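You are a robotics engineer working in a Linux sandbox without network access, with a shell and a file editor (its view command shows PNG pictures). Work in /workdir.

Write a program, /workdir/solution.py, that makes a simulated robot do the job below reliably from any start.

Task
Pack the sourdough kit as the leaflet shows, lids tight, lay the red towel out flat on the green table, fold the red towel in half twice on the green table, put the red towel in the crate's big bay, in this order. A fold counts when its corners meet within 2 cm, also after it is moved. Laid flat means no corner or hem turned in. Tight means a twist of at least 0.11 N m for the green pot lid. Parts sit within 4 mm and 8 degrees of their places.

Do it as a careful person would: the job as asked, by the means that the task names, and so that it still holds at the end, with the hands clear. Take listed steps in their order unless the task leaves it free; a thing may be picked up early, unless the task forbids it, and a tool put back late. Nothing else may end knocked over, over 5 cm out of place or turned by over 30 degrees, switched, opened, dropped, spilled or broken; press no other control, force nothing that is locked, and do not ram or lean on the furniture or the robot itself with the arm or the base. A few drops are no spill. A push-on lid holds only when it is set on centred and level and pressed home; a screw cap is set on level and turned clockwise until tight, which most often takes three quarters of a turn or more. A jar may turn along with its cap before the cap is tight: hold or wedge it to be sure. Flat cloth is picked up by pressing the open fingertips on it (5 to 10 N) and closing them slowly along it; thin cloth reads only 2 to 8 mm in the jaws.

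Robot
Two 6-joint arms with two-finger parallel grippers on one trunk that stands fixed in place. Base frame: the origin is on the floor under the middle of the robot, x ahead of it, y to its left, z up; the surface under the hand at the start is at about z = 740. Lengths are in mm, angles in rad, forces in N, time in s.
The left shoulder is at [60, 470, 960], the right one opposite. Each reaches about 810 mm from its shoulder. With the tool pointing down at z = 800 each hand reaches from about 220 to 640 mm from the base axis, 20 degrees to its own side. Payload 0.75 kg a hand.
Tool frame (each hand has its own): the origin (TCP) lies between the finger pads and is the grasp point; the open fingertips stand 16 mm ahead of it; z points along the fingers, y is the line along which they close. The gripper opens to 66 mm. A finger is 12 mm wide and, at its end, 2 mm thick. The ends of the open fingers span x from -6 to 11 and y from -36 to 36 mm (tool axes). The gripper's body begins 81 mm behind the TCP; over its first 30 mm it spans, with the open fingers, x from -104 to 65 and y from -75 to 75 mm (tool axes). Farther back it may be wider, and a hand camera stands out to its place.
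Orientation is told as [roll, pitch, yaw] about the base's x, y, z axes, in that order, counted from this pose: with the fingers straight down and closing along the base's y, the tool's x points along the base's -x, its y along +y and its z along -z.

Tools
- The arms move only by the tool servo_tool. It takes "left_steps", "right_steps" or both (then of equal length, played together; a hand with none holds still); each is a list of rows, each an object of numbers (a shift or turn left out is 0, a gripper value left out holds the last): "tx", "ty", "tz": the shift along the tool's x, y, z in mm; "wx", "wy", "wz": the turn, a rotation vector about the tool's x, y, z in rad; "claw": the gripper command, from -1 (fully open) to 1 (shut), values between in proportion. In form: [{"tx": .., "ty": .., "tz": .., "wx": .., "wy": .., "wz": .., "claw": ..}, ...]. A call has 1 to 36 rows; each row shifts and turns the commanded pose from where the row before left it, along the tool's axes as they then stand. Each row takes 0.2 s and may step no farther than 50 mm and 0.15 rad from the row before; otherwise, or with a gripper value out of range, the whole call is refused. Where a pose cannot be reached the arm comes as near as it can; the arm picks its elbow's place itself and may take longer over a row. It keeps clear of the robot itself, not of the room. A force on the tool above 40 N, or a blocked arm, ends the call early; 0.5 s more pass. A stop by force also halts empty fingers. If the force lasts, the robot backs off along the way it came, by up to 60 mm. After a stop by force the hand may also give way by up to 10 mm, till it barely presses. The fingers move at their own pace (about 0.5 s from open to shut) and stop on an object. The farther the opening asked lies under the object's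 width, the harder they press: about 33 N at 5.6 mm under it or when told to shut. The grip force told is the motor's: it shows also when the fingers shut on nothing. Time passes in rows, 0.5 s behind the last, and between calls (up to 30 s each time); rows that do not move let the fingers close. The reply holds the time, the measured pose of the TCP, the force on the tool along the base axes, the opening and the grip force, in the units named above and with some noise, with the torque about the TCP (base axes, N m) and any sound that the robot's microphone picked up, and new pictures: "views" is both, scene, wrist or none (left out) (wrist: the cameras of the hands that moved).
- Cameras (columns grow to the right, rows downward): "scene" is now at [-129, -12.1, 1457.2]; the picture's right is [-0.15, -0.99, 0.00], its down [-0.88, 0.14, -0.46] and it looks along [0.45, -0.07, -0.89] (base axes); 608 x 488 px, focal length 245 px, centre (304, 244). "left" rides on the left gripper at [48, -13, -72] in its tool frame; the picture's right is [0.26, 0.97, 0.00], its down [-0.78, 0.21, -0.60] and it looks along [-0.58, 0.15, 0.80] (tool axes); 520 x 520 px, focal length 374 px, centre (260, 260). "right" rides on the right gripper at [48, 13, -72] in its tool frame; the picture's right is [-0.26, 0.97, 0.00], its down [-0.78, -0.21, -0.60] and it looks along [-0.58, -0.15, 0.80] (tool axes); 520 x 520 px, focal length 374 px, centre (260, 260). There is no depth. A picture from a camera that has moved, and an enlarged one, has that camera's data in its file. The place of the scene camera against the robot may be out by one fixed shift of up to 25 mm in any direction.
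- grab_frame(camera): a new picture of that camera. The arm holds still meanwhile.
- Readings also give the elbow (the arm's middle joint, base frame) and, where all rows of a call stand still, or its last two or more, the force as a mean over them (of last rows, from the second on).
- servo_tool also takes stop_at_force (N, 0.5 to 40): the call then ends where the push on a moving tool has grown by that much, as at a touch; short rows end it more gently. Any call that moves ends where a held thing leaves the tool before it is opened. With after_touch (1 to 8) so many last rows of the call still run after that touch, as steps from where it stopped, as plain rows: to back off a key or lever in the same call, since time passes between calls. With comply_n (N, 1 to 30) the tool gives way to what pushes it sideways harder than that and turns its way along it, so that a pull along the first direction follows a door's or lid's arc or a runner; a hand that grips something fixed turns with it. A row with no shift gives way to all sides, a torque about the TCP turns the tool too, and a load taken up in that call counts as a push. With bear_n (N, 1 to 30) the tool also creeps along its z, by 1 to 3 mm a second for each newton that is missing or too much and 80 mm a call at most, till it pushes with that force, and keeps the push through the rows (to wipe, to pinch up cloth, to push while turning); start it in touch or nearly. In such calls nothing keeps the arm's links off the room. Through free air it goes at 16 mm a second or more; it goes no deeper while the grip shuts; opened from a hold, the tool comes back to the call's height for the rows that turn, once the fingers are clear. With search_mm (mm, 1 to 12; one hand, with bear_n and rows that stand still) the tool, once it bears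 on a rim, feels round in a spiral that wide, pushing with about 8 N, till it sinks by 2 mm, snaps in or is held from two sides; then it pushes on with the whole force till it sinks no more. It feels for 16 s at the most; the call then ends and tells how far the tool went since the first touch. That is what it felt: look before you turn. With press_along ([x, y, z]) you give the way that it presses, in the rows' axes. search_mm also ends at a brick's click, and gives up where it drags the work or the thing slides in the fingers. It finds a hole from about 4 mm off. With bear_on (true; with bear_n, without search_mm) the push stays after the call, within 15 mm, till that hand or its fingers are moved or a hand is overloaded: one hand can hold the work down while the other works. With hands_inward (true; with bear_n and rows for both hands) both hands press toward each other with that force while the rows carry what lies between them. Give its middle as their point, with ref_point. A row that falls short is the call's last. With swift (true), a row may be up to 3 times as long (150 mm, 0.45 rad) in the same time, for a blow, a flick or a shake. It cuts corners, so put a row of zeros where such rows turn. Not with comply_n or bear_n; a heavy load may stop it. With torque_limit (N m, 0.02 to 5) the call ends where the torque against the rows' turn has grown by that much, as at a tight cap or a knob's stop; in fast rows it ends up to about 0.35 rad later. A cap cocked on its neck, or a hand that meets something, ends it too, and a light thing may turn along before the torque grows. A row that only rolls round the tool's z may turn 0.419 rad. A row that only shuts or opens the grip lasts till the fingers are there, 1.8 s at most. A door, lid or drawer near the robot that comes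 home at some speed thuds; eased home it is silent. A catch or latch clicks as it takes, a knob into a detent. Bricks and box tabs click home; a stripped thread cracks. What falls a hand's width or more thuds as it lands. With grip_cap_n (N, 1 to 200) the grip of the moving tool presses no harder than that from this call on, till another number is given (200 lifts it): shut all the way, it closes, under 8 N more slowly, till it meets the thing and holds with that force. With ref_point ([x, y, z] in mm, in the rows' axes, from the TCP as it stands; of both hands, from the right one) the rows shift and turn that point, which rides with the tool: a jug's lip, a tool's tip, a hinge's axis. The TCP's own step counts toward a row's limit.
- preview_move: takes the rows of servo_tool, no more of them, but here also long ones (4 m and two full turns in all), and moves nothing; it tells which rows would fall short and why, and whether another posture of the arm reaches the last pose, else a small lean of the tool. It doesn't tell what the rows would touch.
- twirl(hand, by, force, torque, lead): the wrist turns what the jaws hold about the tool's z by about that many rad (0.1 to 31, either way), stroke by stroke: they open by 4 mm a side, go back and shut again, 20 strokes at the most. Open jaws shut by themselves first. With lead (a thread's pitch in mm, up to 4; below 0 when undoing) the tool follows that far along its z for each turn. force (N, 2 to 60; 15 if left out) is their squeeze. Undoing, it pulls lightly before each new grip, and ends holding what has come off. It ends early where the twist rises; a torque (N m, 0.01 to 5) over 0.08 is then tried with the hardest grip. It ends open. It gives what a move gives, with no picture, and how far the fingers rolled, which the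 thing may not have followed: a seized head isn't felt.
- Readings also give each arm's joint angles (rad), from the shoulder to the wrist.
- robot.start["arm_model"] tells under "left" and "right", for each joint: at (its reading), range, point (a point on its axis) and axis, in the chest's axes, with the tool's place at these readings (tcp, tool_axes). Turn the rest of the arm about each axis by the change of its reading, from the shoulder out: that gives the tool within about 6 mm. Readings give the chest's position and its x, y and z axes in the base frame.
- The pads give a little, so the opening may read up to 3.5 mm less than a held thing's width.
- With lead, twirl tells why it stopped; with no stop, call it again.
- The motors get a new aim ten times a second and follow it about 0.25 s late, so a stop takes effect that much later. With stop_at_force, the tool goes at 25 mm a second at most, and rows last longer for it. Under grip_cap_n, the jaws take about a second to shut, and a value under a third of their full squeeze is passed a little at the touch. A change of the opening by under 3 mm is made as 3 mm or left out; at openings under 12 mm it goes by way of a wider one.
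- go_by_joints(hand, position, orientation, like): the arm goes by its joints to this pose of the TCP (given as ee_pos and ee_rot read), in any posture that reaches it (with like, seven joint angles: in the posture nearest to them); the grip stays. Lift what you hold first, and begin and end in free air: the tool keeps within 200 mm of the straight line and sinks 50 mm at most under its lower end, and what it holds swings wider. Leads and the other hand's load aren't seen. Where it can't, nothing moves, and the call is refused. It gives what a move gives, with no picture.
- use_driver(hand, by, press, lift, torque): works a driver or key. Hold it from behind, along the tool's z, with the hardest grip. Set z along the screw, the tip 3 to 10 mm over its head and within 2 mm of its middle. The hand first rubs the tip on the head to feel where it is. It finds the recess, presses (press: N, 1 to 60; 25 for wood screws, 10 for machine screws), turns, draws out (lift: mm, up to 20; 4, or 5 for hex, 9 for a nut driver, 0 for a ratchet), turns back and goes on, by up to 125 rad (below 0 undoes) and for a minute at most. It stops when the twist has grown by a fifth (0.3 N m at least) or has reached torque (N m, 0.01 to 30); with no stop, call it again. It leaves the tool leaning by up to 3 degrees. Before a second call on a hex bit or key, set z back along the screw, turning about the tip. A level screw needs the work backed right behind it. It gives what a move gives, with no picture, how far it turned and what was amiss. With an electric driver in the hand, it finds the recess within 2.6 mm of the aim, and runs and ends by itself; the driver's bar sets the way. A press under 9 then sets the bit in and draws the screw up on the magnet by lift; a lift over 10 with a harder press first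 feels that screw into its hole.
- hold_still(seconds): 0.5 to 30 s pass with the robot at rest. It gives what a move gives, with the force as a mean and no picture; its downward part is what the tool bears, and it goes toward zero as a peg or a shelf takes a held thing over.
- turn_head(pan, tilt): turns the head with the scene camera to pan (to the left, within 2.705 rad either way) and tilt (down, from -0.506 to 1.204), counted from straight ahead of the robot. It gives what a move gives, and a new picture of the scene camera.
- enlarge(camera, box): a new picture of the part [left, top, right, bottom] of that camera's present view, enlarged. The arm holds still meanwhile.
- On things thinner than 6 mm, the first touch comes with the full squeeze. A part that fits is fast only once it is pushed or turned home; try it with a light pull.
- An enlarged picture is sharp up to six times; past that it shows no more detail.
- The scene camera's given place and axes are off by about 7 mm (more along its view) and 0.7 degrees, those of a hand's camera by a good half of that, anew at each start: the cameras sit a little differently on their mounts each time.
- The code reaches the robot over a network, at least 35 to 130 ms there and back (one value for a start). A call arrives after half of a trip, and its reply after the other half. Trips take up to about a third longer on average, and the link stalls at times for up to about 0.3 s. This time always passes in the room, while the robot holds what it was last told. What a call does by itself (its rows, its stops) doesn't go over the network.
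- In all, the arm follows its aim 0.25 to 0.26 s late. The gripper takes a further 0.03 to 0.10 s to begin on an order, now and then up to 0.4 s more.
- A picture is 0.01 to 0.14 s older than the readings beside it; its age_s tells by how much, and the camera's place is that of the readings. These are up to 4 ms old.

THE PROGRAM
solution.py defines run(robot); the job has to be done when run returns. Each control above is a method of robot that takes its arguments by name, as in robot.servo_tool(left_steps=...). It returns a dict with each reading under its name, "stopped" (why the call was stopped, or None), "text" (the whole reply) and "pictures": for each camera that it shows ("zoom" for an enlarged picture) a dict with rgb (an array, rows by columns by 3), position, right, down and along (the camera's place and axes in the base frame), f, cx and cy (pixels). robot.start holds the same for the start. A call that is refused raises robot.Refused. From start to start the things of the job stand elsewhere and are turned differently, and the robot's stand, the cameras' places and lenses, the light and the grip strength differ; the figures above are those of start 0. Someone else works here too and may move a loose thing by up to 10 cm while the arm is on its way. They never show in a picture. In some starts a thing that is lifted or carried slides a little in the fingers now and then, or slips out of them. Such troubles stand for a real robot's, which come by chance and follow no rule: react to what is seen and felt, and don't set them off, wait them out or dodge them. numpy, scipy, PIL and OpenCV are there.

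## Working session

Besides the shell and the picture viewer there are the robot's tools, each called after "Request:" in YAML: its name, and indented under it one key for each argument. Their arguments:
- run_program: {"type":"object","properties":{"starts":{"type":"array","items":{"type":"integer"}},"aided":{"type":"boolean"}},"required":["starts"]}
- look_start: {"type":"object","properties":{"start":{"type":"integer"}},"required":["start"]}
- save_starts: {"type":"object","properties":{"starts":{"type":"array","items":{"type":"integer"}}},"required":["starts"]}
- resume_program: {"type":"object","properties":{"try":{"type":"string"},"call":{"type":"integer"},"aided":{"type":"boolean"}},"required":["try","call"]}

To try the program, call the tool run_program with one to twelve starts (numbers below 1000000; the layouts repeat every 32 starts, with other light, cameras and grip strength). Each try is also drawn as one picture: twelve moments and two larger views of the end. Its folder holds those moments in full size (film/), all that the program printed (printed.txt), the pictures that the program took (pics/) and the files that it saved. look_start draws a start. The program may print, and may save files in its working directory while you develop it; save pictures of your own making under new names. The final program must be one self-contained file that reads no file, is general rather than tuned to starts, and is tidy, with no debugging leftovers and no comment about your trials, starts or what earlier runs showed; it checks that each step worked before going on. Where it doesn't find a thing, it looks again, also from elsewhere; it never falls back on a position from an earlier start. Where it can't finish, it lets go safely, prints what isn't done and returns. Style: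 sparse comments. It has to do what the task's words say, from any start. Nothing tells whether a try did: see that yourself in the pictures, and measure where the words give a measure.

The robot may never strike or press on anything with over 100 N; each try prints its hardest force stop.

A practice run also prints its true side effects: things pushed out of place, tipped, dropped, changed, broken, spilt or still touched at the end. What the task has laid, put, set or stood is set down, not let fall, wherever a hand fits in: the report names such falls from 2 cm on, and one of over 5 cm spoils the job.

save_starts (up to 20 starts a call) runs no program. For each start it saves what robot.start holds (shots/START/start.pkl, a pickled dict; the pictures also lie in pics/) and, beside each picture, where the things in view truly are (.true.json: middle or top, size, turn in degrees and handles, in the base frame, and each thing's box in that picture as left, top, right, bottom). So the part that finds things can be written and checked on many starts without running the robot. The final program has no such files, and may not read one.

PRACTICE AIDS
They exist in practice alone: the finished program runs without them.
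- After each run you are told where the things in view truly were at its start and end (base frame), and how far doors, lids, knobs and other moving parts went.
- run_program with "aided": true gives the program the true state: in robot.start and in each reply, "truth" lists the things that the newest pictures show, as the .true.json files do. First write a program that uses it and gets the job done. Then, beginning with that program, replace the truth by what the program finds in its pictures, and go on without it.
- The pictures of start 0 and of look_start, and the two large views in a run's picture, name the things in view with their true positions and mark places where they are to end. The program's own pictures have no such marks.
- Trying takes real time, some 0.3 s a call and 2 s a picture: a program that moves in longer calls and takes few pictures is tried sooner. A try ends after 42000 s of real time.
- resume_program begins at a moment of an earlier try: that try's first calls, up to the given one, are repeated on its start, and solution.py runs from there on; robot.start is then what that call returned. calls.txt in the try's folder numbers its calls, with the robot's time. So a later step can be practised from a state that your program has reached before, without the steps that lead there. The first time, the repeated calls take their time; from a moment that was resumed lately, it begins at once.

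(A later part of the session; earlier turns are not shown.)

```bash
cd /workdir; cat src/75_fold.py; cat src/90_run.py
```

```text
# ---------------------------------------------------------------- handling the towel

GAPE = 50.0
ONE_LAYER, TWO_LAYERS = 0.8, 2.75  # the least widths of pinches
Grasp = collections.namedtuple('Grasp', 'point way play')  # the fingers close along way, give or take play degrees


def tip_grasp(tip):
    """A pinch with the outer fingertip just inside the tip; at a true corner it closes across the long hem."""
    if tip.hem is None:
        return Grasp(tip.point - (GAPE / 2 + 10) * tip.out, -tip.out, 40 if tip.angle < 75 * DEG else 90)
    side = -np.sqrt(2) * tip.out - tip.hem
    way = unit(side + 0.18 * tip.hem)
    return Grasp(tip.point + 14 * tip.hem + 6 * side + GAPE / 2 * way, way, 20)


def limb(arm, T):
    """Points of the hand and the forearm."""
    q = arm.joints(T)
    elbow = arm.shoulder + spin(q[0] * Z) @ spin(q[1] * Y) @ UPPER
    core = np.vstack([np.linspace(carry(T, -110 * Z), wrist(T), 4), np.linspace(wrist(T), elbow, 10)])
    return np.vstack([carry(T, hand_points(GAPE))] + [core + 35 * way for way in (X, Y, Z, -X, -Y, -Z)])


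class Hands:
    """Pinches, carries and lets go of cloth."""

    def __init__(self, rig, scene):
        self.rig, self.scene = rig, scene
        self.holding = []  # the latest last

    def span(self):
        return norm(self.holding[0].tip - self.holding[-1].tip)

    def move(self, *legs, speed=210.0, rest=0):
        arrived = self.rig.go(*legs, speed=speed, rest=rest, touching=len(legs[0]) > 1)
        log('  moved', arrived, [(arm.side, arm.miss(T), arm.width, int(180 - tilt(T) / DEG), self.rig.reply[arm.side + '_ft_force']) for arm, T in legs[-1].items()])  #DBG
        if not arrived:
            self.jaws(self.holding, [0])
        if any(arm.width < ONE_LAYER for arm in self.holding):
            raise Trouble('the towel slipped out of the fingers')
        if not arrived:
            self.rig.go(legs[-1], speed=speed / 2)

    def jaws(self, arms, widths, shifts=None, before=None, **options):
        """Takes the fingers through the widths, briskly if the hands shift meanwhile; tells whether they got to the end."""
        rows = {arm: [{'claw': float(1 - 2 * width / OPEN)} for width in widths] for arm in arms}
        for arm, shift in (shifts or {}).items():
            path = [shifted(arm.aim, (k + 1) / len(widths) * shift) for k in range(len(widths))]
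            for row, step in zip(rows[arm], arm.rows(path)):
                row.update(step)
        return self.rig.play({arm: before[arm] + rows[arm] for arm in rows} if before else rows, **options)

    def descents(self, poses, force):
        return {arm: arm.path(shifted(T, 8 * Z), 90) + arm.path(arm.pressing(force, T), 70, shifted(T, 8 * Z))
                for arm, T in poses.items()}

    def bear(self, poses, force):
        self.rig.follow(self.descents(poses, force), touching=True)

    def approach(self, poses, gape):
        if any(arm.strain(T) > 1.1 for arm, T in poses.items()):
            raise Trouble('the towel cannot be reached')
        self.jaws(poses, [gape])
        Relief(self.scene, 'towel').travel({arm: shifted(T, 40 * Z) for arm, T in poses.items()}, 0)

    def level(self):
        """Touches the table with each fingertip, to learn at which roll both bear alike."""
        relief, poses, heights = Relief(self.scene), {}, []
        for arm in self.rig.arms:
            spots = [pose([x, arm.sign * y, TABLE], downward(-arm.sign * 60 * DEG)) @ pose(-TIP)
                     for x in range(350, 540, 30) for y in range(120, 440, 30) if abs(arm.sign * y - self.scene.table.foot[1]) < 540]
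            poses[arm] = min(spots, key=lambda T: relief.cost(arm, shifted(T, Z), hand_points(OPEN)))
        self.jaws(poses, [OPEN])
        relief.travel({arm: shifted(T, 20 * Z) for arm, T in poses.items()}, 0)
        for side in (1, -1):
            tip = TIP + side * (OPEN / 2 + 2) * Y
            self.bear({arm: T @ pose(tip, spin(side * 3 * DEG * X)) @ pose(-tip) for arm, T in poses.items()}, 9)
            heights.append([carry(arm.tool, tip)[2] for arm in poses])
        for arm, roll in zip(poses, np.subtract(*heights) / (OPEN + 4)):
            log('level', arm.side, '%.2f' % (roll / DEG), heights, arm.tip)  #DBG
            arm.correct_roll(roll * (abs(roll) < 1.5 * DEG))
        self.withdraw(poses, 130)

    def gather(self, poses, ways, gape, force, stride=5, **options):
        """The outer fingertips gather the cloth along the ways, or with no way both do; the jaws close by stride a row."""
        shut = {arm: shifted(T, gape / 2 * ways[arm]) for arm, T in poses.items()}
        paths = self.descents(poses, force)
        for _ in range(3):
            shifts = {arm: gape / 2 * ways[arm] for arm in poses if ways[arm].any()}
            widths = np.linspace(gape, 0, 2 + int(gape / stride))[1:]
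            if self.jaws(poses, widths, shifts, self.rig.rows(paths, rest=3), **options):
                break
            gape = max(arm.width for arm in poses)
            paths = {arm: [arm.pressing(force, arm.tool)] for arm in poses}
        else:
            self.jaws(poses, [0])
        for arm, T in shut.items(): log('pinch', arm.side, carry(T, TIP), 'lean %.0f' % (180 - tilt(T) / DEG), arm.miss(T), arm.width, gape, force)  #DBG
        return shut

    def pinch(self, poses, ways, gape, forces=(9,), least=ONE_LAYER, **closing):
        """Tries with each of the forces till all hands have caught cloth of the least width; tells whether they did."""
        thin = poses
        for again, force in enumerate(forces):
            if again:
                self.bear(thin, 12)
                self.jaws(thin, np.linspace(12, gape, 4))
            shut = self.gather(thin, ways, gape, force, **closing)
            self.rig.go({arm: shifted(T, 12 * Z) for arm, T in shut.items()}, speed=50, grip_cap_n=200)
            log('  raised', [(arm.side, arm.width) for arm in poses])  #DBG
            thin = {arm: T for arm, T in poses.items() if arm.width < least}
            if not thin:
                break
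        self.holding += poses
        return not thin

    def smooth_out(self, poses, ways, gape, pull=0):
        """Opens the fingers while they bear down, the outer ones against the ways, which spreads the pleats again.

        Before that they draw the cloth between the hands taut by pull."""
        self.bear(poses, 6)
        if pull:
            self.rig.follow({arm: arm.path(arm.pressing(6, shifted(T, -pull * ways[arm])), 40, arm.aim)
                             for arm, T in poses.items()}, touching=True)
            log('  pulled', pull, [(arm.side, arm.miss(T)) for arm, T in poses.items()])  #DBG
        self.jaws(poses, np.linspace(12, gape, 6), {arm: -(gape / 2 + 4) * way for arm, way in ways.items()})
        log('  smoothed', [(arm.side, arm.miss(T), arm.width) for arm, T in poses.items()])  #DBG
        self.withdraw(poses)

    def slip_off(self, way, by=18):
        """The leading fingers open a little, and the others tip the pleat over that way."""
        self.jaws(self.holding, (12, 16, 16), {arm: 5 * way for arm in self.holding})
        self.rig.go({arm: shifted(arm.tool, 9 * Z) for arm in self.holding})
        self.jaws(self.holding, (20, 25, 30), {arm: (by + 7) * way for arm in self.holding})
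        self.jaws(self.holding, (30, 30, GAPE), {arm: 40 * Z for arm in self.holding})
        self.withdraw(self.holding)

    def let_go(self, arms):
        """Lowers what these hands hold, and opens them there."""
        relief, goals = Relief(self.scene, 'towel'), {}
        for arm in set(arms) & set(self.holding):
            room = -relief.depths(carry(arm.tool, hand_points(GAPE)))[2]
            if room > 30:
                goals[arm] = reaching(arm, arm.tip - (room - 15) * Z, arm.tool[:3, :3])
        if goals:
            self.rig.go(goals)
        self.jaws(arms, [GAPE])
        self.withdraw(arms)

    def withdraw(self, arms, rise=20):
        self.holding = [arm for arm in self.holding if arm not in arms]
        raised = {arm: shifted(arm.tool, rise * Z) for arm in arms}
        self.rig.go(raised, {arm: T @ pose(-40 * Z) for arm, T in raised.items()}, speed=130)
        self.rig.park(arms)


class Drape:
    """The towel as both hands hold it on a line, with cloth that long hanging from them.

    The line is given by its middle and by the bearing across it, away from the robot."""

    def __init__(self, hands, length, edge=0, gape=GAPE, **pinching):
        self.hands, self.arms, self.gape, self.pinching = hands, hands.rig.arms, gape, pinching
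        self.length, self.drop, self.edge = length, length + 12, edge
        self.middle = self.angle = self.span = None
        self.flung = False

    def poses(self, middle, angle, wider=0):
        along = heading(angle + np.pi / 2)
        return {arm: self.hand(arm, middle + arm.sign * (self.span / 2 + wider) * along, angle) for arm in self.arms}

    def hand(self, arm, point, angle):
        """Close together the hands lean apart, the nearer one more. On the table the fingertips stay level."""
        lean = np.interp(self.span, (170, 290), (1, 0)) * (25 + 9 * arm.sign * np.sin(angle))
        yaw = angle - arm.sign * np.pi / 2
        R = spin(5 * DEG * self.edge * heading(angle - np.pi / 2)) @ downward(yaw, lean * DEG)
        if point[2] < TABLE + 4:
            return reaching(arm, point, R, 0, yaw + np.pi * (np.cos(yaw - arm.radial(point)) < 0), 0.88)
        spare = (30 if self.flung and point[2] > TABLE + 80 else 10) * heading(arm.radial(point))
        return shifted(reaching(arm, point + spare, R, 0, angle if self.flung else None, 0.8), -spare)

    def ways(self):
        return {arm: self.edge * heading(self.angle) for arm in self.arms}

    def approach(self, left, right):
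        self.middle, self.span = np.r_[(left + right)[:2] / 2, TABLE + 2], max(norm(left - right), 130)
        self.angle = bearing(np.cross(left - right, Z))
        if any(arm.strain(T) > 1.1 for arm, T in self.poses(self.middle, self.angle).items()):
            raise Trouble('the towel cannot be reached')
        self.hands.approach(self.poses(self.middle + 30 * Z, self.angle, 30 * (self.span < 250)), self.gape)

    def pick_up(self):
        poses, ways = self.poses(self.middle, self.angle), self.ways()
        self.hands.move({arm: shifted(T, 35 * Z) for arm, T in poses.items()}, speed=120)
        held = self.hands.pinch(poses, ways, self.gape, **self.pinching)
        left, right = (carry(poses[arm], TIP) + self.gape / 2 * ways[arm] for arm in self.arms)
        self.middle, self.span = (left + right) / 2 + 12 * Z, norm(left - right)
        if held:
            self.span *= 1.022
            self.sweep(self.middle, self.angle, *[(0.3 * z * self.edge, z) for z in (70, self.drop + 40)])
        else:
            self.smooth_out()
            self.gape = min(self.gape + 4, GAPE)
        return held

    def sweep(self, origin, angle, *offsets, speed=150, rest=0):
        """Takes the line through places given by how far they lie behind and above the origin."""
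        legs = []
        for behind, above in offsets:
            middle = origin + behind * heading(angle) + above * Z
            count = int(max(norm(middle - self.middle) / (0.2 * speed), abs(angle - self.angle) / 0.09)) + 2
            legs += list(map(self.poses, np.linspace(self.middle, middle, count), np.linspace(self.angle, angle, count)))[1:]
            self.middle, self.angle = middle, angle
        self.hands.move(*legs, speed=240, rest=rest)

    def comb(self):
        """Draws the hanging cloth over the edge of the plate, so that all its hems curl away from the robot."""
        drop, back = self.drop, 10 * np.sqrt(self.drop - 25)
        snap(self.hands.rig, 'lifted')  #DBG
        self.sweep(np.array([PLATE[0], 0, PLATE[1]]), 0, (50, drop - 55), (-back, drop - 50), (20 - back, drop + 15), (90, drop + 15))

    def lay(self, end, angle, lead, edge=NEAR):
        """Lays the cloth down toward the end, where that edge is to be.

        It lands too far off by lead and is drawn up low over the ground, which makes all its layers taut."""
        drop = self.drop
        landing = [(drop - 22, drop + 55), (drop, drop + 40), (drop, drop + 7), (drop - 55, drop - 25),
                   (.45 * drop - 5, .63 * drop), (.18 * drop - 5, .33 * drop), (10, 24), (-2, 8), (-lead, 7)]
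        landing = np.add(landing, (lead, 0)) * (edge, 1)
        self.sweep(end, angle, landing[0])
        self.sweep(end, angle, *landing[1:3], speed=100, rest=2)
        snap(self.hands.rig, 'hung')  #DBG
        self.sweep(end, angle, *landing[3:], speed=120)
        snap(self.hands.rig, 'laid')  #DBG

    def fling(self, end):
        """Swings the cloth away and draws it briskly down to the end, so that all its layers land trailing."""
        swing = np.array([(50, 1.08), (155, 1.08), (260, 1.04), (142, .7), (42, .28), (15, .19)]) * (1, self.drop)
        self.flung = True
        self.sweep(end, 0, swing[0] + (0, 25), swing[0], rest=3)
        snap(self.hands.rig, 'hung')  #DBG
        middles = [end + (behind, 0, above) for behind, above in swing[1:]]
        legs = [self.poses(middle, 0) for middle in middles]
        self.hands.rig.follow({arm: [leg[arm] for leg in legs] for arm in self.arms}, touching=True, swift=True)
        log('  flung', self.hands.rig.reply['time_s'], [(arm.miss(T), arm.width) for arm, T in legs[-1].items()])  #DBG
        self.middle = middles[-1]
        self.sweep(end, 0, (4, 12), (-6, 7), speed=80)
        snap(self.hands.rig, 'laid')  #DBG

    def smooth_out(self):
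        self.span -= 4
        self.hands.smooth_out(self.poses(np.r_[self.middle[:2], TABLE + 2], self.angle), self.ways(), self.gape)


class Sheet(Drape):
    """The open towel, held by the corners of its near or its far edge. Far out the hands lean off the leaflet."""

    turned_over = False

    def hand(self, arm, point, angle):
        yaw = angle + arm.sign * self.edge * (135 if self.turned_over else 45) * DEG
        toward = yaw if self.edge == FAR and not self.turned_over else None
        return reaching(arm, point, downward(yaw), np.interp(point[0], (430, 520), (0, 22)), toward)

    def ways(self):
        return {arm: self.edge * heading(self.angle - arm.sign * self.edge * 45 * DEG) for arm in self.arms}

    def stretch(self):
        """Moves the hands apart till the hem holds them back."""
        while self.span < min(self.hands.span() + 8, LONG - 60):
            self.span += 12
            self.sweep(self.middle, self.angle, (0, 0))
        log('stretched', self.span, self.hands.span())  #DBG
        self.span = self.hands.span() + 2


class Folder:
    """Works in a lane of the table to the left of the crate; its origin is the middle of the flat towel's near hem."""

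    def __init__(self, rig, scene):
        self.rig, self.scene, self.hands = rig, scene, Hands(rig, scene)
        self.folds = 0
        self.by_hem = False  # whether the latest grip was meant for the end of a hem
< truncated lines 284-382 >
...iddle, span = self.origin[1], max(self.hands.span(), 200)
        while span < 520:
            self.hands.move(self.hanging(430, {arm: middle + arm.sign * span / 2 for arm in self.rig.arms}, 420))
            if self.hands.span() < span - 8:
                break
            span += 20
        log('span', span, self.hands.span())  #DBG
        return {arm: middle + arm.sign * (self.hands.span() / 2 + 1) for arm in self.rig.arms}

    def hanging_length(self):
        try:
            outline, top = self.look(), self.hands.holding[0].tip
        except Trouble:
            return 200  # too short to hang into the picture
        eye, lowest = outline.view.eye, outline.extreme(-X).point
        bottom = eye + (lowest - eye) * (top[0] - 8 - eye[0]) / (lowest[0] - eye[0])
        log('length', top[2] - bottom[2], top)  #DBG
        return np.clip(top[2] - bottom[2], 150, 490)

    def trail(self):
        """Lets the towel hang and draws it away over the table, so that its lowest part trails toward the robot."""
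        holding, self.scene.towel[:] = self.hands.holding, 0
        top = max(arm.tip[2] for arm in holding) + 60
        self.hands.move({arm: reaching(arm, np.r_[arm.tip[:2], top], arm.tool[:3, :3]) for arm in holding})
        if len(holding) == 1:
            lanes = [{holding[0]: holding[0].sign * y} for y in (70, 0, 0, 40, 130)]
            self.hands.move(self.hanging(390, lanes.pop(0), 540), rest=3)
        else:
            lanes = [self.stretch()] * 4
        length = self.hanging_length()
        self.hands.move(self.hanging(232, lanes[0], length + 35), rest=3)
        self.hands.move(*[self.hanging(x, ys, length + z, 24)
                          for (x, z), ys in zip(((240, 15), (410, -65), (583, -290)), lanes[1:])], speed=160)

    def lift(self, drape, plan, height=2):
        """Lifts the towel by the two points that plan(outline, deeper) gives, farther in after each miss."""
        for deeper in (0, 2, 4, 6):
            outline = self.look(height)
            drape.approach(*plan(outline, deeper))
            if outline.has_moved(self.picture()):
                log('MOVED')  #DBG
                self.rig.park()
            elif drape.pick_up():
                return drape
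        raise Trouble('the fingers miss the towel')

    def spread(self, outline, held, edge):
        """Lifts the towel by the corners of one edge and lays it out so that they form that or the other edge."""
        def plan(outline, deeper):
            left, right = (tip.point for tip in outline.ends(held))
            along = (26 + deeper) * unit(left - right)
            return np.array([left - along, right + along]) + held * np.cross(along, Z)

        depth = SHORT if held == edge else np.clip(outline.sides[1::2].max(), SHORT - 50, SHORT)
        sheet = self.lift(Sheet(self.hands, depth - 44, held), plan)
        if outline.hem(held)[0] < LONG - 12:
            sheet.stretch()
        sheet.turned_over = held != edge
        if edge == NEAR:
            sheet.comb()
        sheet.lay(self.origin + (44 if edge == NEAR else depth - 44) * X, 0, 5, edge)
        if sheet.turned_over:
            self.hands.let_go(self.rig.arms)
        else:
            sheet.smooth_out()

    def iron(self, outline, corners, pull=0, height=2):
        """Strokes flat a corner for each hand: the inner fingertip pins the cloth, the outer one skims over it."""
        relief, poses, ways = Relief(self.scene, 'towel'), {}, {}
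        for k in corners:
            arm, corner, lack = self.rig.arms[k < 2], outline.corners[k], outline.lacks()[k]
            way = unit(outline.corners.mean(0) - corner)
            inside = np.clip(lack + max(44, lack + 8), 56, 130)
            cost, T = self.pinching(arm, Grasp(corner + (inside - 35) * way, way, 30), relief)
            if cost < np.inf and all(norm(gap(T, other)[:3]) > 220 for other in poses.values()):
                ways[arm] = way = unit(T[:3, 1] * (T[:3, 1] @ way))
                poses[arm] = pose(corner + inside * way, spin(3 * DEG * np.cross(Z, way)) @ T[:3, :3]) @ pose(-TIP)
        if not poses:
            return outline
        self.hands.approach(poses, 0)
        self.hands.smooth_out(poses, ways, 62, pull * (len(poses) == 2))
        return self.look(height)

    def smooth(self, outline, landed):
        """Irons the corners of the edge that landed last; a towel in shape is drawn taut and ironed crosswise."""
        if not outline.measures(LONG, SHORT, 32):
            return self.iron(outline, [k for k in ((0, 3) if landed == NEAR else (1, 2)) if outline.ears()[k]])
        for pair in ([0, 2], [1, 3]):
            slack = np.hypot(LONG, SHORT) - norm(np.subtract(*outline.corners[pair]))
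            lacks = outline.lacks()
            outline = self.iron(outline, pair, np.clip(slack / 2, 0, 12) + 5)
            outline = self.iron(outline, [k for k in pair if outline.ears()[k] and outline.lacks()[k] < lacks[k] - 5])
        return outline

    def neaten(self, outline):
        """Lifts the open towel by a sound edge and lays it out anew; tells whether it got flat.

        A corner that neither ironing nor combing brings out is tucked under, so the towel is then turned over."""
        moves = [(FAR, FAR)]
        while True:
            landed = -moves[-1][1]
            outline = self.smooth(outline, landed)
            ears = outline.ears()
            log('NEATEN', landed, ears, outline.is_whole(NEAR), outline.is_whole(FAR), '%.0f' % outline.hem(landed)[0], outline.is_flat())  #DBG
            hems = [outline.hem(edge)[0] for edge in (landed, -landed)]
            hopeless = outline.area < 0.55 or hems[0] < 0.7 * LONG or len(moves) > (2 if max(hems) < LONG - 40 else 6)
            if outline.is_flat() or hopeless:
                return outline.is_flat()
            large = ears & (outline.lacks() > 15)
            in_vain = moves[-1] == (NEAR, NEAR) and (ears.any() or moves[-2] == (NEAR, NEAR))
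            if outline.is_whole(NEAR) and not large[[0, 3]].any() and not in_vain:
                moves.append((NEAR, NEAR))
            elif ears.any() and outline.measures(LONG, SHORT, 20) and moves[-1] != (FAR, NEAR):
                moves.append((FAR, NEAR))
            else:
                moves.append((landed, landed))
            log('SPREAD', {(1, 1): 'N', (-1, 1): 'X', (-1, -1): 'F'}[moves[-1]])  #DBG
            self.spread(outline, *moves[-1])
            outline = self.look()

    def flatten(self, deadline):
        setbacks = 0
        while self.rig.reply['time_s'] < deadline and setbacks < 5:
            try:
                outline = self.look()
                if self.hands.holding:
                    self.regrip(outline)
                elif self.folds and not setbacks:
                    self.peel()
                elif outline.lies_open() and self.neaten(outline):
                    return
                else:
                    self.pinch(self.first_grip)
                setbacks = self.folds = 0
            except Trouble:
                log('TROUBLE', _sys.exc_info()[1])  #DBG
                keepers = [arm for arm in self.hands.holding if arm.width > ONE_LAYER and not setbacks][:1]
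                self.hands.let_go([arm for arm in self.rig.arms if arm not in keepers])
                setbacks += 1
                if not keepers:
                    self.scene.survey()
            while self.hands.holding:
                try:
                    self.trail()
                    break
                except Trouble:
                    log('TROUBLE', _sys.exc_info()[1])  #DBG
                    self.hands.let_go(sorted(self.hands.holding, key=lambda arm: arm.width)[:1])
        raise Trouble('the towel does not lie flat')

    def take_off_crate(self):
        """Moves the towel to the lane if it lies in or on the crate."""
        if (footprint(carry(self.scene.crate.T, 0.9 * CRATE_CORNERS)) * self.scene.towel > 0).sum() > 200:
            self.pinch(self.first_grip)
            arm, self.folds = self.hands.holding[0], 0
            way = (min(arm.tip[0], 480), arm.tip[1], 200), (380, 0, 400), (400, 110, 200)
            self.hands.move(*[self.hanging(x, {arm: y}, z) for x, y, z in way])
            self.hands.let_go([arm])
            self.scene.survey()

    def halve(self, drape, sides, margins, beyond):
        """Lifts the towel from just beyond the middles of two sides, so that both halves hang."""
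        def plan(outline, deeper):
            left, right = outline.middles()[sides]
            along = unit(left - right)
            return np.array([left - (margins[0] + deeper) * along, right + margins[1] * along]) + beyond * np.cross(along, Z)

        return self.lift(drape, plan, 3)

    def fold_lengthwise(self):
        """Leaves the doubled towel aslant, so that each hand reaches the middle of one long side."""
        x, angle = max(self.origin[0] + 52, 355), 25 * DEG
        drape = self.halve(Drape(self.hands, (SHORT - GAPE) / 2, gape=38, stride=8), [3, 1], (18, 18), 2.5)
        drape.comb()
        drape.lay(np.array([x, 0.4 * x - 50, TABLE]) + GAPE / 2 * heading(angle), angle, 15)
        self.hands.slip_off(-heading(angle))
        self.folds = 1
        outline = self.iron(self.look(4), [1, 2], height=4)
        log('fold1', np.int32(outline.stripe_depths(*outline.corners[[1, 2]])), outline.ears(), outline.is_whole(FAR))  #DBG
        if not outline.is_halved():
            raise Trouble('the first fold is uneven')

    def fold_across(self):
        """Leaves the new crease toward the robot. To catch both layers takes a firm push and one slow stroke."""
        drape = Drape(self.hands, (LONG - GAPE) / 2, forces=(20, 23, 26), least=TWO_LAYERS, stride=OPEN, grip_cap_n=45)
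        self.halve(drape, [2, 0], (24, 12), 5)
        drape.comb()
        drape.fling(np.array([self.origin[0] + 42, 40, TABLE]))
        both_layers = self.rig.left.width > TWO_LAYERS
        self.hands.slip_off(-X)
        self.folds = 2
        outline = self.look(8)
        log('fold2', both_layers, '%.0f' % outline.notch(), np.int32(sorted(cv2.minAreaRect(np.float32(outline.points[:, :2]))[1])))  #DBG
        if not (both_layers and outline.is_quartered(11) and outline.notch() < 21):
            raise Trouble('the second fold is uneven')

    def towing(self, arm, T, way):
        """The tool poses that tow the folded towel, held at the edge that faces that way, over the wall into the bay."""
        C, angle, past = self.scene.crate.T, bearing(way), -np.inf
        axle, path = carry(T, TIP) - 130 * way, []
        while past < 196:
            turn = wrap(bearing(carry(C, (carry(inverse(C), axle)[1] - 110) * Y) - axle) - angle)
            angle += np.clip(turn, -0.1, 0.1)
            axle = axle + 14 * heading(angle) * (abs(turn) < 0.3)
            point = axle + 130 * heading(angle)
            past = 195 - carry(inverse(C), point)[1]
            point[2] = TABLE + np.interp(past, (-110, -30, 25, 80, 130, 196), (14, 85, 85, 52, 42, 13))
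            path.append(reaching(arm, point, spin((angle - bearing(way)) * Z) @ T[:3, :3]))
        return path

    def tow(self, arm, outline, facing, lean, inside):
        """Pinches the middle of the crease that faces about that way, and tows the towel into the bay.

        The inner fingertip lands that far inside the crease; the lean takes the outer one down to the table."""
        sides = zip(np.roll(outline.corners, 1, 0), outline.corners)
        way, middle = max(((np.cross(unit(b - a), Z), (a + b) / 2) for a, b in sides), key=lambda side: side[0] @ facing)
        R, gape = spin(lean * DEG * np.cross(Z, way)) @ downward(bearing(way) + np.pi / 2), inside + 19
        T = reaching(arm, middle - inside * way - 12 * Z, R, 0, bearing(way) + np.pi / 2, 0.8)
        T = shifted(T, gape / 2 * way)
        self.hands.approach({arm: T}, gape)
        if outline.has_moved(self.picture()) or not self.hands.pinch({arm: T}, {arm: -way}, gape, least=TWO_LAYERS + 0.2):
            raise Trouble('the fingers miss the folded towel')
        self.hands.move(*[{arm: T} for T in self.towing(arm, pose(arm.tip, R) @ pose(-TIP), way)], speed=160)
        snap(self.rig, 'towed')  #DBG
        self.hands.slip_off(-self.scene.crate.T[:3, 1], 12)

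    def stow(self):
        arm, facing = self.rig.right, -X
        for lean, inside in ((8, 31), (7, 36), (5, 42), (8, 33), (4, 46), (7, 38)):
            self.scene.survey()
            outline = self.look(14)
            in_bay = (np.abs(carry(inverse(self.scene.crate.T), outline.points) - Crate.BAY) < 135).all(1)
            if not outline.is_quartered(30 if in_bay.any() else 15) or in_bay.any() != in_bay.all():
                break
            if in_bay.all():
                return
            try:
                self.tow(arm, outline, facing, lean, inside)
            except Trouble:
                log('TROUBLE', _sys.exc_info()[1])  #DBG
                facing = -arm.tool[:3, 1] if self.hands.holding else facing
                self.hands.let_go([arm])
        raise Trouble('the towel does not lie folded in the bay')
# ---------------------------------------------------------------- the job

PATIENCE = 3000.0  # seconds after which the towel is not begun again


def put_towel_away(scene, packer, folder):
    """Begins again with laying the towel out whenever a later step comes out wrong."""
    with contextlib.suppress(Trouble):
        packer.set_rest_aside()
        folder.hands.level()
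    deadline = scene.rig.reply['time_s'] + PATIENCE
    for tries_left in reversed(range(8)):
        try:
            folder.take_off_crate()
            packer.push_crate_aside()
            checkpoint(scene, 'aside')  #DBG
            folder.flatten(deadline)
            checkpoint(scene, 'flat')  #DBG
            folder.fold_lengthwise()
            checkpoint(scene, 'fold1')  #DBG
            folder.fold_across()
            checkpoint(scene, 'fold2')  #DBG
            return folder.stow()
        except Trouble:
            log('TOWEL TROUBLE', _sys.exc_info()[1])  #DBG
            folder.hands.let_go(scene.rig.arms)
            scene.survey()
            if not tries_left:
                raise


def run(robot):
    rig = Rig(robot)
    scene = Scene(rig)
    packer, folder = Packer(rig, scene), Folder(rig, scene)
    undone = 'the kit is not packed, and the towel is not folded and put away'
    try:
        scene.survey()
        gauge(scene)  #DBG
        scene.calibrate()
        packer.pack()
        checkpoint(scene, 'packed')  #DBG
        undone = 'the towel is not folded and put away'
        put_towel_away(scene, packer, folder)
        print('Done: the kit is packed, and the folded towel lies in the bay.')
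    except Trouble as trouble:
        print(f'Not done: {undone} ({trouble}).')
    try:
        packer.let_go()
        packer.put_rest_back()
    except Trouble as trouble:
        print(f'Not done: tidying up ({trouble}).')
```

```bash
cd /workdir; sed -n 280,385p src/75_fold.py
```

```text
    def __init__(self, rig, scene):
        self.rig, self.scene, self.hands = rig, scene, Hands(rig, scene)
        self.folds = 0
        self.by_hem = False  # whether the latest grip was meant for the end of a hem

    @property
    def origin(self):
        crate = carry(self.scene.crate.T, CRATE_CORNERS)[:, 1].max()
        return np.array([max(self.scene.table.foot[0] - 340, 268), np.clip(crate + 245, 30, 120), TABLE])

    def picture(self):
        lane = self.origin + [[-25, -400, 0], [-25, 400, 0], [480, 0, 0]]
        return self.rig.overview(np.vstack([lane, GRID[self.scene.towel > 0]]), 1040)

    def look(self, height=2):
        return Outline(self.picture(), TABLE + height)

    def pinching(self, arm, grasp, relief):
        """The cost and the tool pose of the best way to make that pinch."""
        others = [cKDTree(limb(other, other.tool)) for other in self.hands.holding if other is not arm]
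        options = []
        for half, off in itertools.product((-90, 90), range(-grasp.play, grasp.play + 1, 10)):
            yaw = bearing(grasp.way) + (half + off) * DEG
            for least in (0, 14, 28):
                T = reaching(arm, grasp.point, downward(yaw), least, yaw)
                cost = relief.cost(arm, shifted(T, 6 * Z), hand_points(GAPE), 35) / 3 + abs(off) + (180 - tilt(T) / DEG) / 2
                cramped = any(arm.strain(shifted(T, side * OPEN / 2 * T[:3, 1] - 12 * Z)) > 0.95 for side in (1, -1))
                astride = relief.depths(carry(T, np.linspace(TIP - OPEN / 2 * Y, TIP + OPEN / 2 * Y, 12)))[2] > 10
                if cost < np.inf and not cramped and not astride and all(other.query(limb(arm, T))[0].min() > 20 for other in others):
                    options.append((cost + 15 * abs(wrap(yaw - arm.radial(grasp.point))), T))
                    break
        return min(options, key=first, default=(np.inf, None))

    def pinch(self, plan):
        """Pinches the towel where plan(outline) says, farther in after each miss."""
        relief = Relief(self.scene, 'towel')
        for gape in (GAPE, GAPE + 8, OPEN):
            poses, ways = {}, {}
            for arm, grasp in plan(self.look()).items():
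                point = grasp.point + 0.7 * (gape - GAPE) * grasp.way
                cost, poses[arm] = self.pinching(arm, grasp._replace(point=point), relief)
                if cost == np.inf:
                    raise Trouble('the towel cannot be reached')
                ways[arm] = poses[arm][:3, 1] * np.sign(poses[arm][:3, 1] @ grasp.way)
            self.hands.approach(poses, gape)
            if self.hands.pinch(poses, ways, gape):
                return
            self.hands.let_go(poses)
        raise Trouble('the fingers miss the towel')

    def first_grip(self, outline):
        """The handiest tip."""
        relief = Relief(self.scene, 'towel')
        tips = sorted(outline.tips, key=lambda tip: tip.angle)[:3]
        tips += [outline.extreme(way)._replace(angle=np.pi, hem=None) for way in (Y, -Y, -X)]
        middle = outline.points.mean(0)
        tips += [Tip((middle + point) / 2 - 35 * X, -X, 2 * np.pi, None) for point in (middle, *outline.middles())]
        _, arm, tip = min(((self.pinching(arm, tip_grasp(tip), relief)[0] / 3 + tip.angle / DEG + 30 * (tip.hem is None)
                            + 100 * (tip.point[0] < 265), arm, tip) for arm in self.rig.arms for tip in tips), key=first)
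        return {arm: tip_grasp(tip)}

    def peel(self):
        """Takes just the top layer of the folded towel, near its own corners, which lie at the far left."""
        def plan(outline):
            tip = outline.extreme(unit(X + Y))
            return {arm: Grasp(tip.point - inside * tip.out + 2.5 * self.folds * Z, -tip.out, 30)}

        arm = self.rig.left
        for inside in (55, 75, 90):
            if self.hands.holding:
                self.hands.let_go([arm])
            self.pinch(plan)
            if arm.width < TWO_LAYERS:
                return

    def regrip(self, outline):
        """A hand that holds a long hem which lies on top keeps it, and the other hand takes its end.

        Failing that, the latest grip is kept, and the other hand takes the trailing corner on its side.
        Where two grips close together did not open the towel, it first hangs from one of them again."""
        holding, span, relief = self.hands.holding, self.hands.span(), Relief(self.scene, 'towel')
        close = 0 < span < LONG
        if close and outline.lies_open():
            return self.hands.let_go(self.rig.arms)
        other = dict(itertools.permutations(self.rig.arms))
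        ends = [(outline.hem_end(keeper.tip), keeper) for keeper in holding if not (close and self.by_hem)]
        options = [(self.pinching(other[keeper], tip_grasp(end), relief)[0], end, keeper) for end, keeper in ends if end]
        _, end, keeper = min([(np.inf, None, holding[-1])] + options, key=first)
        arm, self.by_hem = other[keeper], bool(end)
        log('REGRIP', arm.side, bool(end), [int(min(o[0], 999)) for o in options])  #DBG
        if arm in holding:
            self.hands.let_go([arm])
            if close and not end:
                return
        self.pinch(lambda outline: {arm: tip_grasp(outline.hem_end(keeper.tip) or end if end else outline.trailing(arm))})

    def hanging(self, x, ys, z, least=0):
        return {arm: reaching(arm, np.array([x, y, TABLE + max(z, 15)]), downward(-arm.sign * 50 * DEG), least)
                for arm, y in ys.items()}

    def stretch(self):
        """Moves the hands apart till the towel holds them back; returns their places across the lane."""
        middle, span = self.origin[1], max(self.hands.span(), 200)
        while span < 520:
            self.hands.move(self.hanging(430, {arm: middle + arm.sign * span / 2 for arm in self.rig.arms}, 420))
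            if self.hands.span() < span - 8:
```

```bash
cd /workdir; sed -n 1,290p src/60_kit.py
```

```text
# ---------------------------------------------------------------- packing the kit

CRATE_CORNERS = np.array([[-126, -195, 0], [126, -195, 0], [126, 195, 0], [-126, 195, 0.0]])
CRATE_BASE = CRATE_CORNERS * (0.45, 0.6, 0) - 25 * Y  # what has to stay over the table
LEANS = 0, 10, 20, 27, 34, 40, 46
HOLE_DEPTH = Crate.DECK - Crate.FLOOR
ASIDE = np.array([-0.4, 1, 0])  # the way out of the towel's lane


def holding(part, lean):
    """The pose of a part in the tool frame when the tool leans that many degrees from its axis."""
    height = max(part.height - 20, 27.5) if part.height > 20 else 7 + lean / 30 if part.is_round else 13
    R = downward(0, lean * DEG)
    return inverse(pose(height * Z - R @ PAD, R))


def holding_blade(lean):
    """The same for the standing scraper, held by one end; below 0 the hand's camera is on top."""
    R = downward(np.pi * (lean < 0), lean * DEG)
    return inverse(pose([-28, 0, 46] - R @ PAD, R))


def holding_flat(lean, end):
    """The same for the scraper lying flat, held by its long edges near one end."""
    R = spin(-np.pi / 2 * X) @ downward(np.pi * (lean * end > 0), lean * DEG)
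    return inverse(pose([18 * end, abs(lean) / 8 - 1.8, 30] - R @ TIP, R))


def dragged(C, point, by):
    """Where a crate at C comes to when it is dragged a short way by a point of it."""
    centre = carry(C, -30 * Y)
    lever = np.cross(Z, carry(C, point) - centre) / 160
    shift = np.linalg.solve(np.eye(3) + np.outer(lever, lever), by)
    return pose(centre + shift, spin(lever @ shift / 160 * Z)) @ pose(-centre) @ C


class Packer:
    def __init__(self, rig, scene):
        self.rig, self.scene = rig, scene

    def seat(self, part):
        return self.scene.crate.T @ part.seat

    def relief(self, part):
        """What is in the way of the hand that moves this part."""
        return Relief(self.scene, part, *[pot for pot, lid in zip(self.scene.pots, self.scene.lids) if lid is part])

    def holds(self, part, source, target):
        if part is self.scene.rest:
            return [holding(part, lean) @ turn for lean in range(-36, 46, 9) for turn in (pose(), HALF_TURN)]
        if part is self.scene.scraper:
            return ([holding_blade(lean) for lean in (43, -38)] if tilt(source) < 1 else
                    [holding_flat(lean, end) for lean in range(-35, 46, 10) for end in (1, -1)])
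        if target[2, 3] > TABLE + 4 and tilt(target) < 1:
            return [holding(part, lean) for lean in LEANS[:1 if part is self.scene.lids[0] else 4] if tilt(source) < 1]
        leans = LEANS if tilt(source) < 1 else np.outer((38, 46, 54, 62, 75, 90, 105, 120, 135), (1, -1)).ravel()
        return [holding(part, lean) for lean in leans]

    def transfer(self, relief, arm, part, *places):
        """The cost and the hold of the arm's best way to take the part at the first place and bring it to the last."""
        best = np.inf, None
        for hold in self.holds(part, places[0], places[-1]):
            cost = 0
            for place, play in zip(places, (22, 10)):
                if cost < best[0]:
                    effort, T = relief.best_pose(arm, part, place, hold, play)
                    cost += effort if T is None or part is self.scene.scraper else effort + 20 * (np.pi - tilt(T))
            best = min(best, (cost, hold), key=first)
        return best

    def free_spots(self, relief, room, count=40):
        """Free places on the table, those first that both arms reach best."""
        free = (relief.heights < TABLE + 1) & self.scene.on_table(GRID, 10)
        space = ndimage.distance_transform_edt(free)[::4, ::4] * CELL
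        spots, space = GRID[::4, ::4][space > room], space[space > room]
        beyond = [np.maximum(norm((spots - arm.shoulder)[:, :2], axis=1) - 570, 0) for arm in self.rig.arms]
        spots = spots[np.argsort(beyond[0] + 1.3 * beyond[1] - 2 * np.minimum(space, room + 25))]
        for _ in range(count):
            if len(spots):
                yield standing(spots[0])
                spots = spots[norm(spots - spots[0], axis=1) > 30]

    def waypoints(self, relief, part):
        """Places on the table from which the part is better off, each with the cost of going on from there."""
        right, fallen = self.rig.right, tilt(part.T) > 1
        for spot in itertools.chain(self.free_spots(relief, part.radius + 14, 25), self.free_spots(relief, part.radius + 4, 25)):
            onward = self.transfer(relief, right, part, spot, self.seat(part))[0]
            distance, now = (norm((T[:3, 3] - right.shoulder)[:2]) for T in (spot, part.T))
            if fallen or norm(spot[:3, 3] - part.foot) > 30 and (onward < np.inf or distance < now - 40):
                yield (onward if onward < np.inf else max(distance - 400, 150)), spot
        for spot in self.free_spots(relief, part.height / 2 + 22, 25 * fallen):
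            for arm in self.rig.arms:
                yield 250, part.posed(spot[:3, 3] + part.radius * Z, arm.radial(spot[:3, 3]) - np.pi / 2, True)

    def next_hop(self, part):
        """The arm, the hold and the place (None for its seat) of the part's next move."""
        relief, right = self.relief(part), self.rig.right
        best, tried = (*self.transfer(relief, right, part, part.T, self.seat(part)), right, None), 0
        for onward, spot in self.waypoints(relief, part):
            if best[0] < 45 + 8 * tried:
                break
            for arm in self.rig.arms:
                effort, hold = self.transfer(relief, arm, part, part.T, spot)
                best = min(best, (35 + effort + onward, hold, arm, spot), key=first)
                tried += hold is not None
        cost, hold, arm, spot = best
        if hold is None:
            raise Trouble(f'no hand can take the {part.name}')
        log('hop', part.name, part.foot, arm.side, 'lean %.0f' % (180 - tilt(hold) / DEG), 'to', spot if spot is None else spot[:3, 3], 'cost %.0f' % cost)  #DBG
        return arm, hold, spot

    def take(self, arm, part, hold):
        """Picks the part up, unless the hand's camera shows it to lie otherwise; tells which."""
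        before = part.T
        T = None if hold is None else self.relief(part).best_pose(arm, part, part.T, hold, 22)[1]
        if T is None:
            raise Trouble(f'the {part.name} cannot be reached')
        rise = max(part.top + 14 - carry(T, TIP)[2], 24)
        self.rig.park([other for other in self.rig.arms if other is not arm])
        arm.grip(part.girth(hold) + 22)
        Relief(self.scene).travel({arm: shifted(T, rise * Z)})
        self.scene.sight(arm, part)
        change = gap(before, settled(before, part.T) if part.is_round else part.T)
        if norm(change[:3]) > 7 or norm(change[3:]) > 0.25:
            return False
        T = nudged(before, change) @ inverse(before) @ T
        truth(part)  #DBG
        arm.go(shifted(T, (rise - 6) * Z), shifted(T, 14 * Z), speed=70)
        if arm.lower(shifted(T, -2 * Z) if part.top - carry(T, TIP)[2] < 5 else T, stride=5, push=8) > 5:
            raise Trouble(f'the fingers do not pass the {part.name}')
        if arm.miss(T)[2] < -2.5:
            arm.go(T, speed=20, rest=1)
        log('taking', part.name, arm.miss(T))  #DBG
        self.clasp(arm, part)
        arm.go(shifted(T, 18 * Z), speed=50)
        arm.check_load()
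        return True

    def clasp(self, arm, part):
        hold = inverse(arm.tool) @ part.T
        girth, middle = part.girth(hold), carry(hold, part.height / 2 * Z)
        arm.grip(girth + 9)
        arm.grip(0, 3)
        log('took', part.name, arm.width)  #DBG
        if not max(girth - 6, 1) < arm.width < girth + 3:
            raise Trouble(f'the fingers missed the {part.name}')
        if not part.is_round:
            across = hold[:3, np.abs(hold[1, :3]).argmax()]
            hold = pose(middle, spin(np.cross(across, np.sign(across[1]) * Y))) @ pose(-middle) @ hold
        arm.load, arm.hold, part.was_held = part, shifted(hold, -middle[1] * Y), True

    def release(self, arm, away=40 * Z):
        if arm.load:
            arm.load.T = arm.tool @ arm.hold
        arm.load = None
        arm.grip(min(arm.width + 11, OPEN), 2)
        arm.go(shifted(arm.tool, away), speed=120)

    def over_spot(self, relief, arm, spot):
        """The cost and the tool pose of having the load just over the spot, even if the fingertips stand out below it."""
        return relief.best_pose(arm, arm.load, shifted(spot, 8 * Z), arm.hold, 8)

    def put_down(self, arm, spot):
        part = arm.load
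        relief = Relief(self.scene, part)
        T = self.over_spot(relief, arm, spot)[1]
        if T is None:
            raise Trouble(f'no room to set the {part.name} down')
        relief.travel({arm: shifted(T, 8 * Z)})
        self.scene.sight(arm)
        spot = settled(T @ arm.hold, spot)
        T = spot @ inverse(arm.hold)
        arm.go(shifted(T, 7 * Z), speed=50)
        arm.lower(shifted(T, -2 * Z), arm.hold[:3, 3], stride=4, push=5)
        log('put', part.name, arm.miss(T))  #DBG
        self.release(arm)
        truth(part)  #DBG
        part.T = spot

    def over_seat(self, arm, height):
        """Brings the held part over its seat and looks at both; returns the tool pose that seats it."""
        part, crate = arm.load, self.scene.crate
        for _ in range(4):
            relief, before = self.relief(part), crate.T
            T = relief.best_pose(arm, part, self.seat(part), arm.hold, 8)[1]
            if T is None:
                raise Trouble(f'the seat of the {part.name} cannot be reached')
            if norm(arm.miss(T)[:2]) < 15:
                arm.go(shifted(arm.tool, (height - arm.miss(T)[2]) * Z), shifted(T, height * Z), speed=70, rest=2)
                arm.check_load()
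            else:
                Relief(self.scene, part).travel({arm: shifted(T, height * Z)})
            if self.scene.sight(arm, crate)[crate] < 0.5:
                self.scene.follow_moved_crate()
            elif norm(self.seat(part)[:3, 3] - carry(before, part.seat[:3, 3])) < 8:
                truth(part)  #DBG
                return crate.T @ inverse(before) @ T
        raise Trouble('the crate keeps moving')

    def insert(self, arm):
        """Lowers the held pot, brush or lid into its seat."""
        part = arm.load
        depth = 11 if part in self.scene.lids else HOLE_DEPTH
        for attempt in range(9):
            T = self.over_seat(arm, depth + 22)
            T = settled(T @ arm.hold, self.seat(part)) @ inverse(arm.hold)
            goal = shifted(T, 1.4 * (attempt % 4 > 0) * heading(2.3 * attempt + 0.6) - 2 * Z)
            arm.go(shifted(goal, (depth + 15) * Z), speed=50)
            left = arm.lower(goal, arm.hold[:3, 3], push=5.5, gate=depth + 3.5) - 2
            log('inserted', part.name, attempt, '%.1f' % left)  #DBG
            seated(self, part)  #DBG
            arm.check_load()
            if left < depth - 4:
                return
        raise Trouble(f'the {part.name} does not go into its seat')

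    def push(self, arm, forces):
        """Presses down ever harder till a lid snaps on; tells whether it did."""
        start = arm.aim = arm.tool
        for force in forces:
            if 'snap' in self.rig.sounds or not arm.press(force, start):
                break
            log('  press', force, arm.miss(start), self.rig.reply['right_ft_force'])  #DBG
            if arm.miss(start)[2] < -5:
                break
        arm.press(0, arm.tool)
        return 'snap' in self.rig.sounds

    def press_lid(self, arm):
        """Presses the lid home, first as it is held, then with the shut fingertips."""
        part = arm.load
        snapped = self.push(arm, (8, 14, 20))
        seated(self, part)  #DBG
        self.release(arm, 32 * Z)
        if not snapped:
            arm.grip(0)
            T = shifted(arm.tool, carry(self.seat(part), part.height * Z) - carry(arm.tool, TIP))
            arm.go(shifted(T, 12 * Z), speed=50)
            arm.lower(T, push=4)
            snapped = self.push(arm, (14, 20, 25, 30, 34))
            seated(self, part)  #DBG
            arm.go(shifted(T, 40 * Z), speed=120)
        if not snapped:
            raise Trouble(f'the {part.name} does not snap on')

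    def regrip_lid(self, arm, part):
        """Takes the lid on its pot anew, with the hand upright and turned back."""
        arm.grip(OPEN)
        arm.go(shifted(arm.tool, 20 * Z), speed=80)
        arm.roll(-2.6 - arm.angles[5], 0.35)
        R = downward(bearing(-arm.tool[:3, 0]))
        T = pose(self.seat(part)[:3, 3] + 9 * Z - R @ (1, 0, PAD[2]), R)
        arm.go(shifted(T, 14 * Z), speed=60)
        arm.lower(T, stride=4, push=12)
        log('  regrasp', arm.miss(T))  #DBG
        arm.grip(0, 3)

    def screw_lid(self, arm):
        """Turns the lid on, bearing down so that the pot turns along only once the lid is tight."""
        part, twists, tight = arm.load, [], False
        for force in (12, 15, 18, 21, 24):
            if twists or tilt(arm.tool) < 176 * DEG or arm.angles[5] > 2:
                self.regrip_lid(arm, part)
            start = arm.aim = arm.tool
            arm.press(force, start)
            while arm.angles[5] < 2.3 and not tight:
                twists.append(abs(arm.roll(0.42)['right_ft_torque'][2]))
                log('  turn %.2f' % arm.angles[5], arm.miss(start, 0 * Z), twists[-1], arm.width, [(t['yaw'], t['foot_top_z'][0], t['tilt']) for t in map(DBG['truth'].get, ('green pot lid', 'starter pot')) if t])  #DBG
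                tight = len(twists) > 12 and min(twists[-3:]) > np.percentile(twists, 35) + 0.14
            arm.aim = arm.tool
            arm.press(0, arm.tool)
            if tight:
                break
        self.release(arm)
        if not tight:
            raise Trouble(f'the {part.name} does not come tight')

    def blade_hold(self):
        """The cost and the hold of the right hand's best way to put the scraper into its slot."""
        part = self.scene.scraper
        return self.transfer(self.relief(part), self.rig.right, part, self.seat(part))

    def hand_over(self, giver, taker, hold):
        """The hands meet over the middle of the table, and the taker grips the scraper's free end."""
        part, relief = giver.load, self.relief(giver.load)
        hold = max((hold, hold @ HALF_TURN), key=lambda hold: norm(gap(inverse(hold), inverse(giver.hold))[:3]))
        R = Rotation.align_vectors([[0, -arm.sign, -1.1] for arm in (giver, taker)], [giver.hold[2, :3], hold[2, :3]])[0]
        place = pose([390, 0, TABLE], R.as_matrix())
        place[2, 3] += max(relief.depths(carry(place, next(part.corners())))[-1] + 25, 80)
        relief.travel({giver: place @ inverse(giver.hold)})
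```

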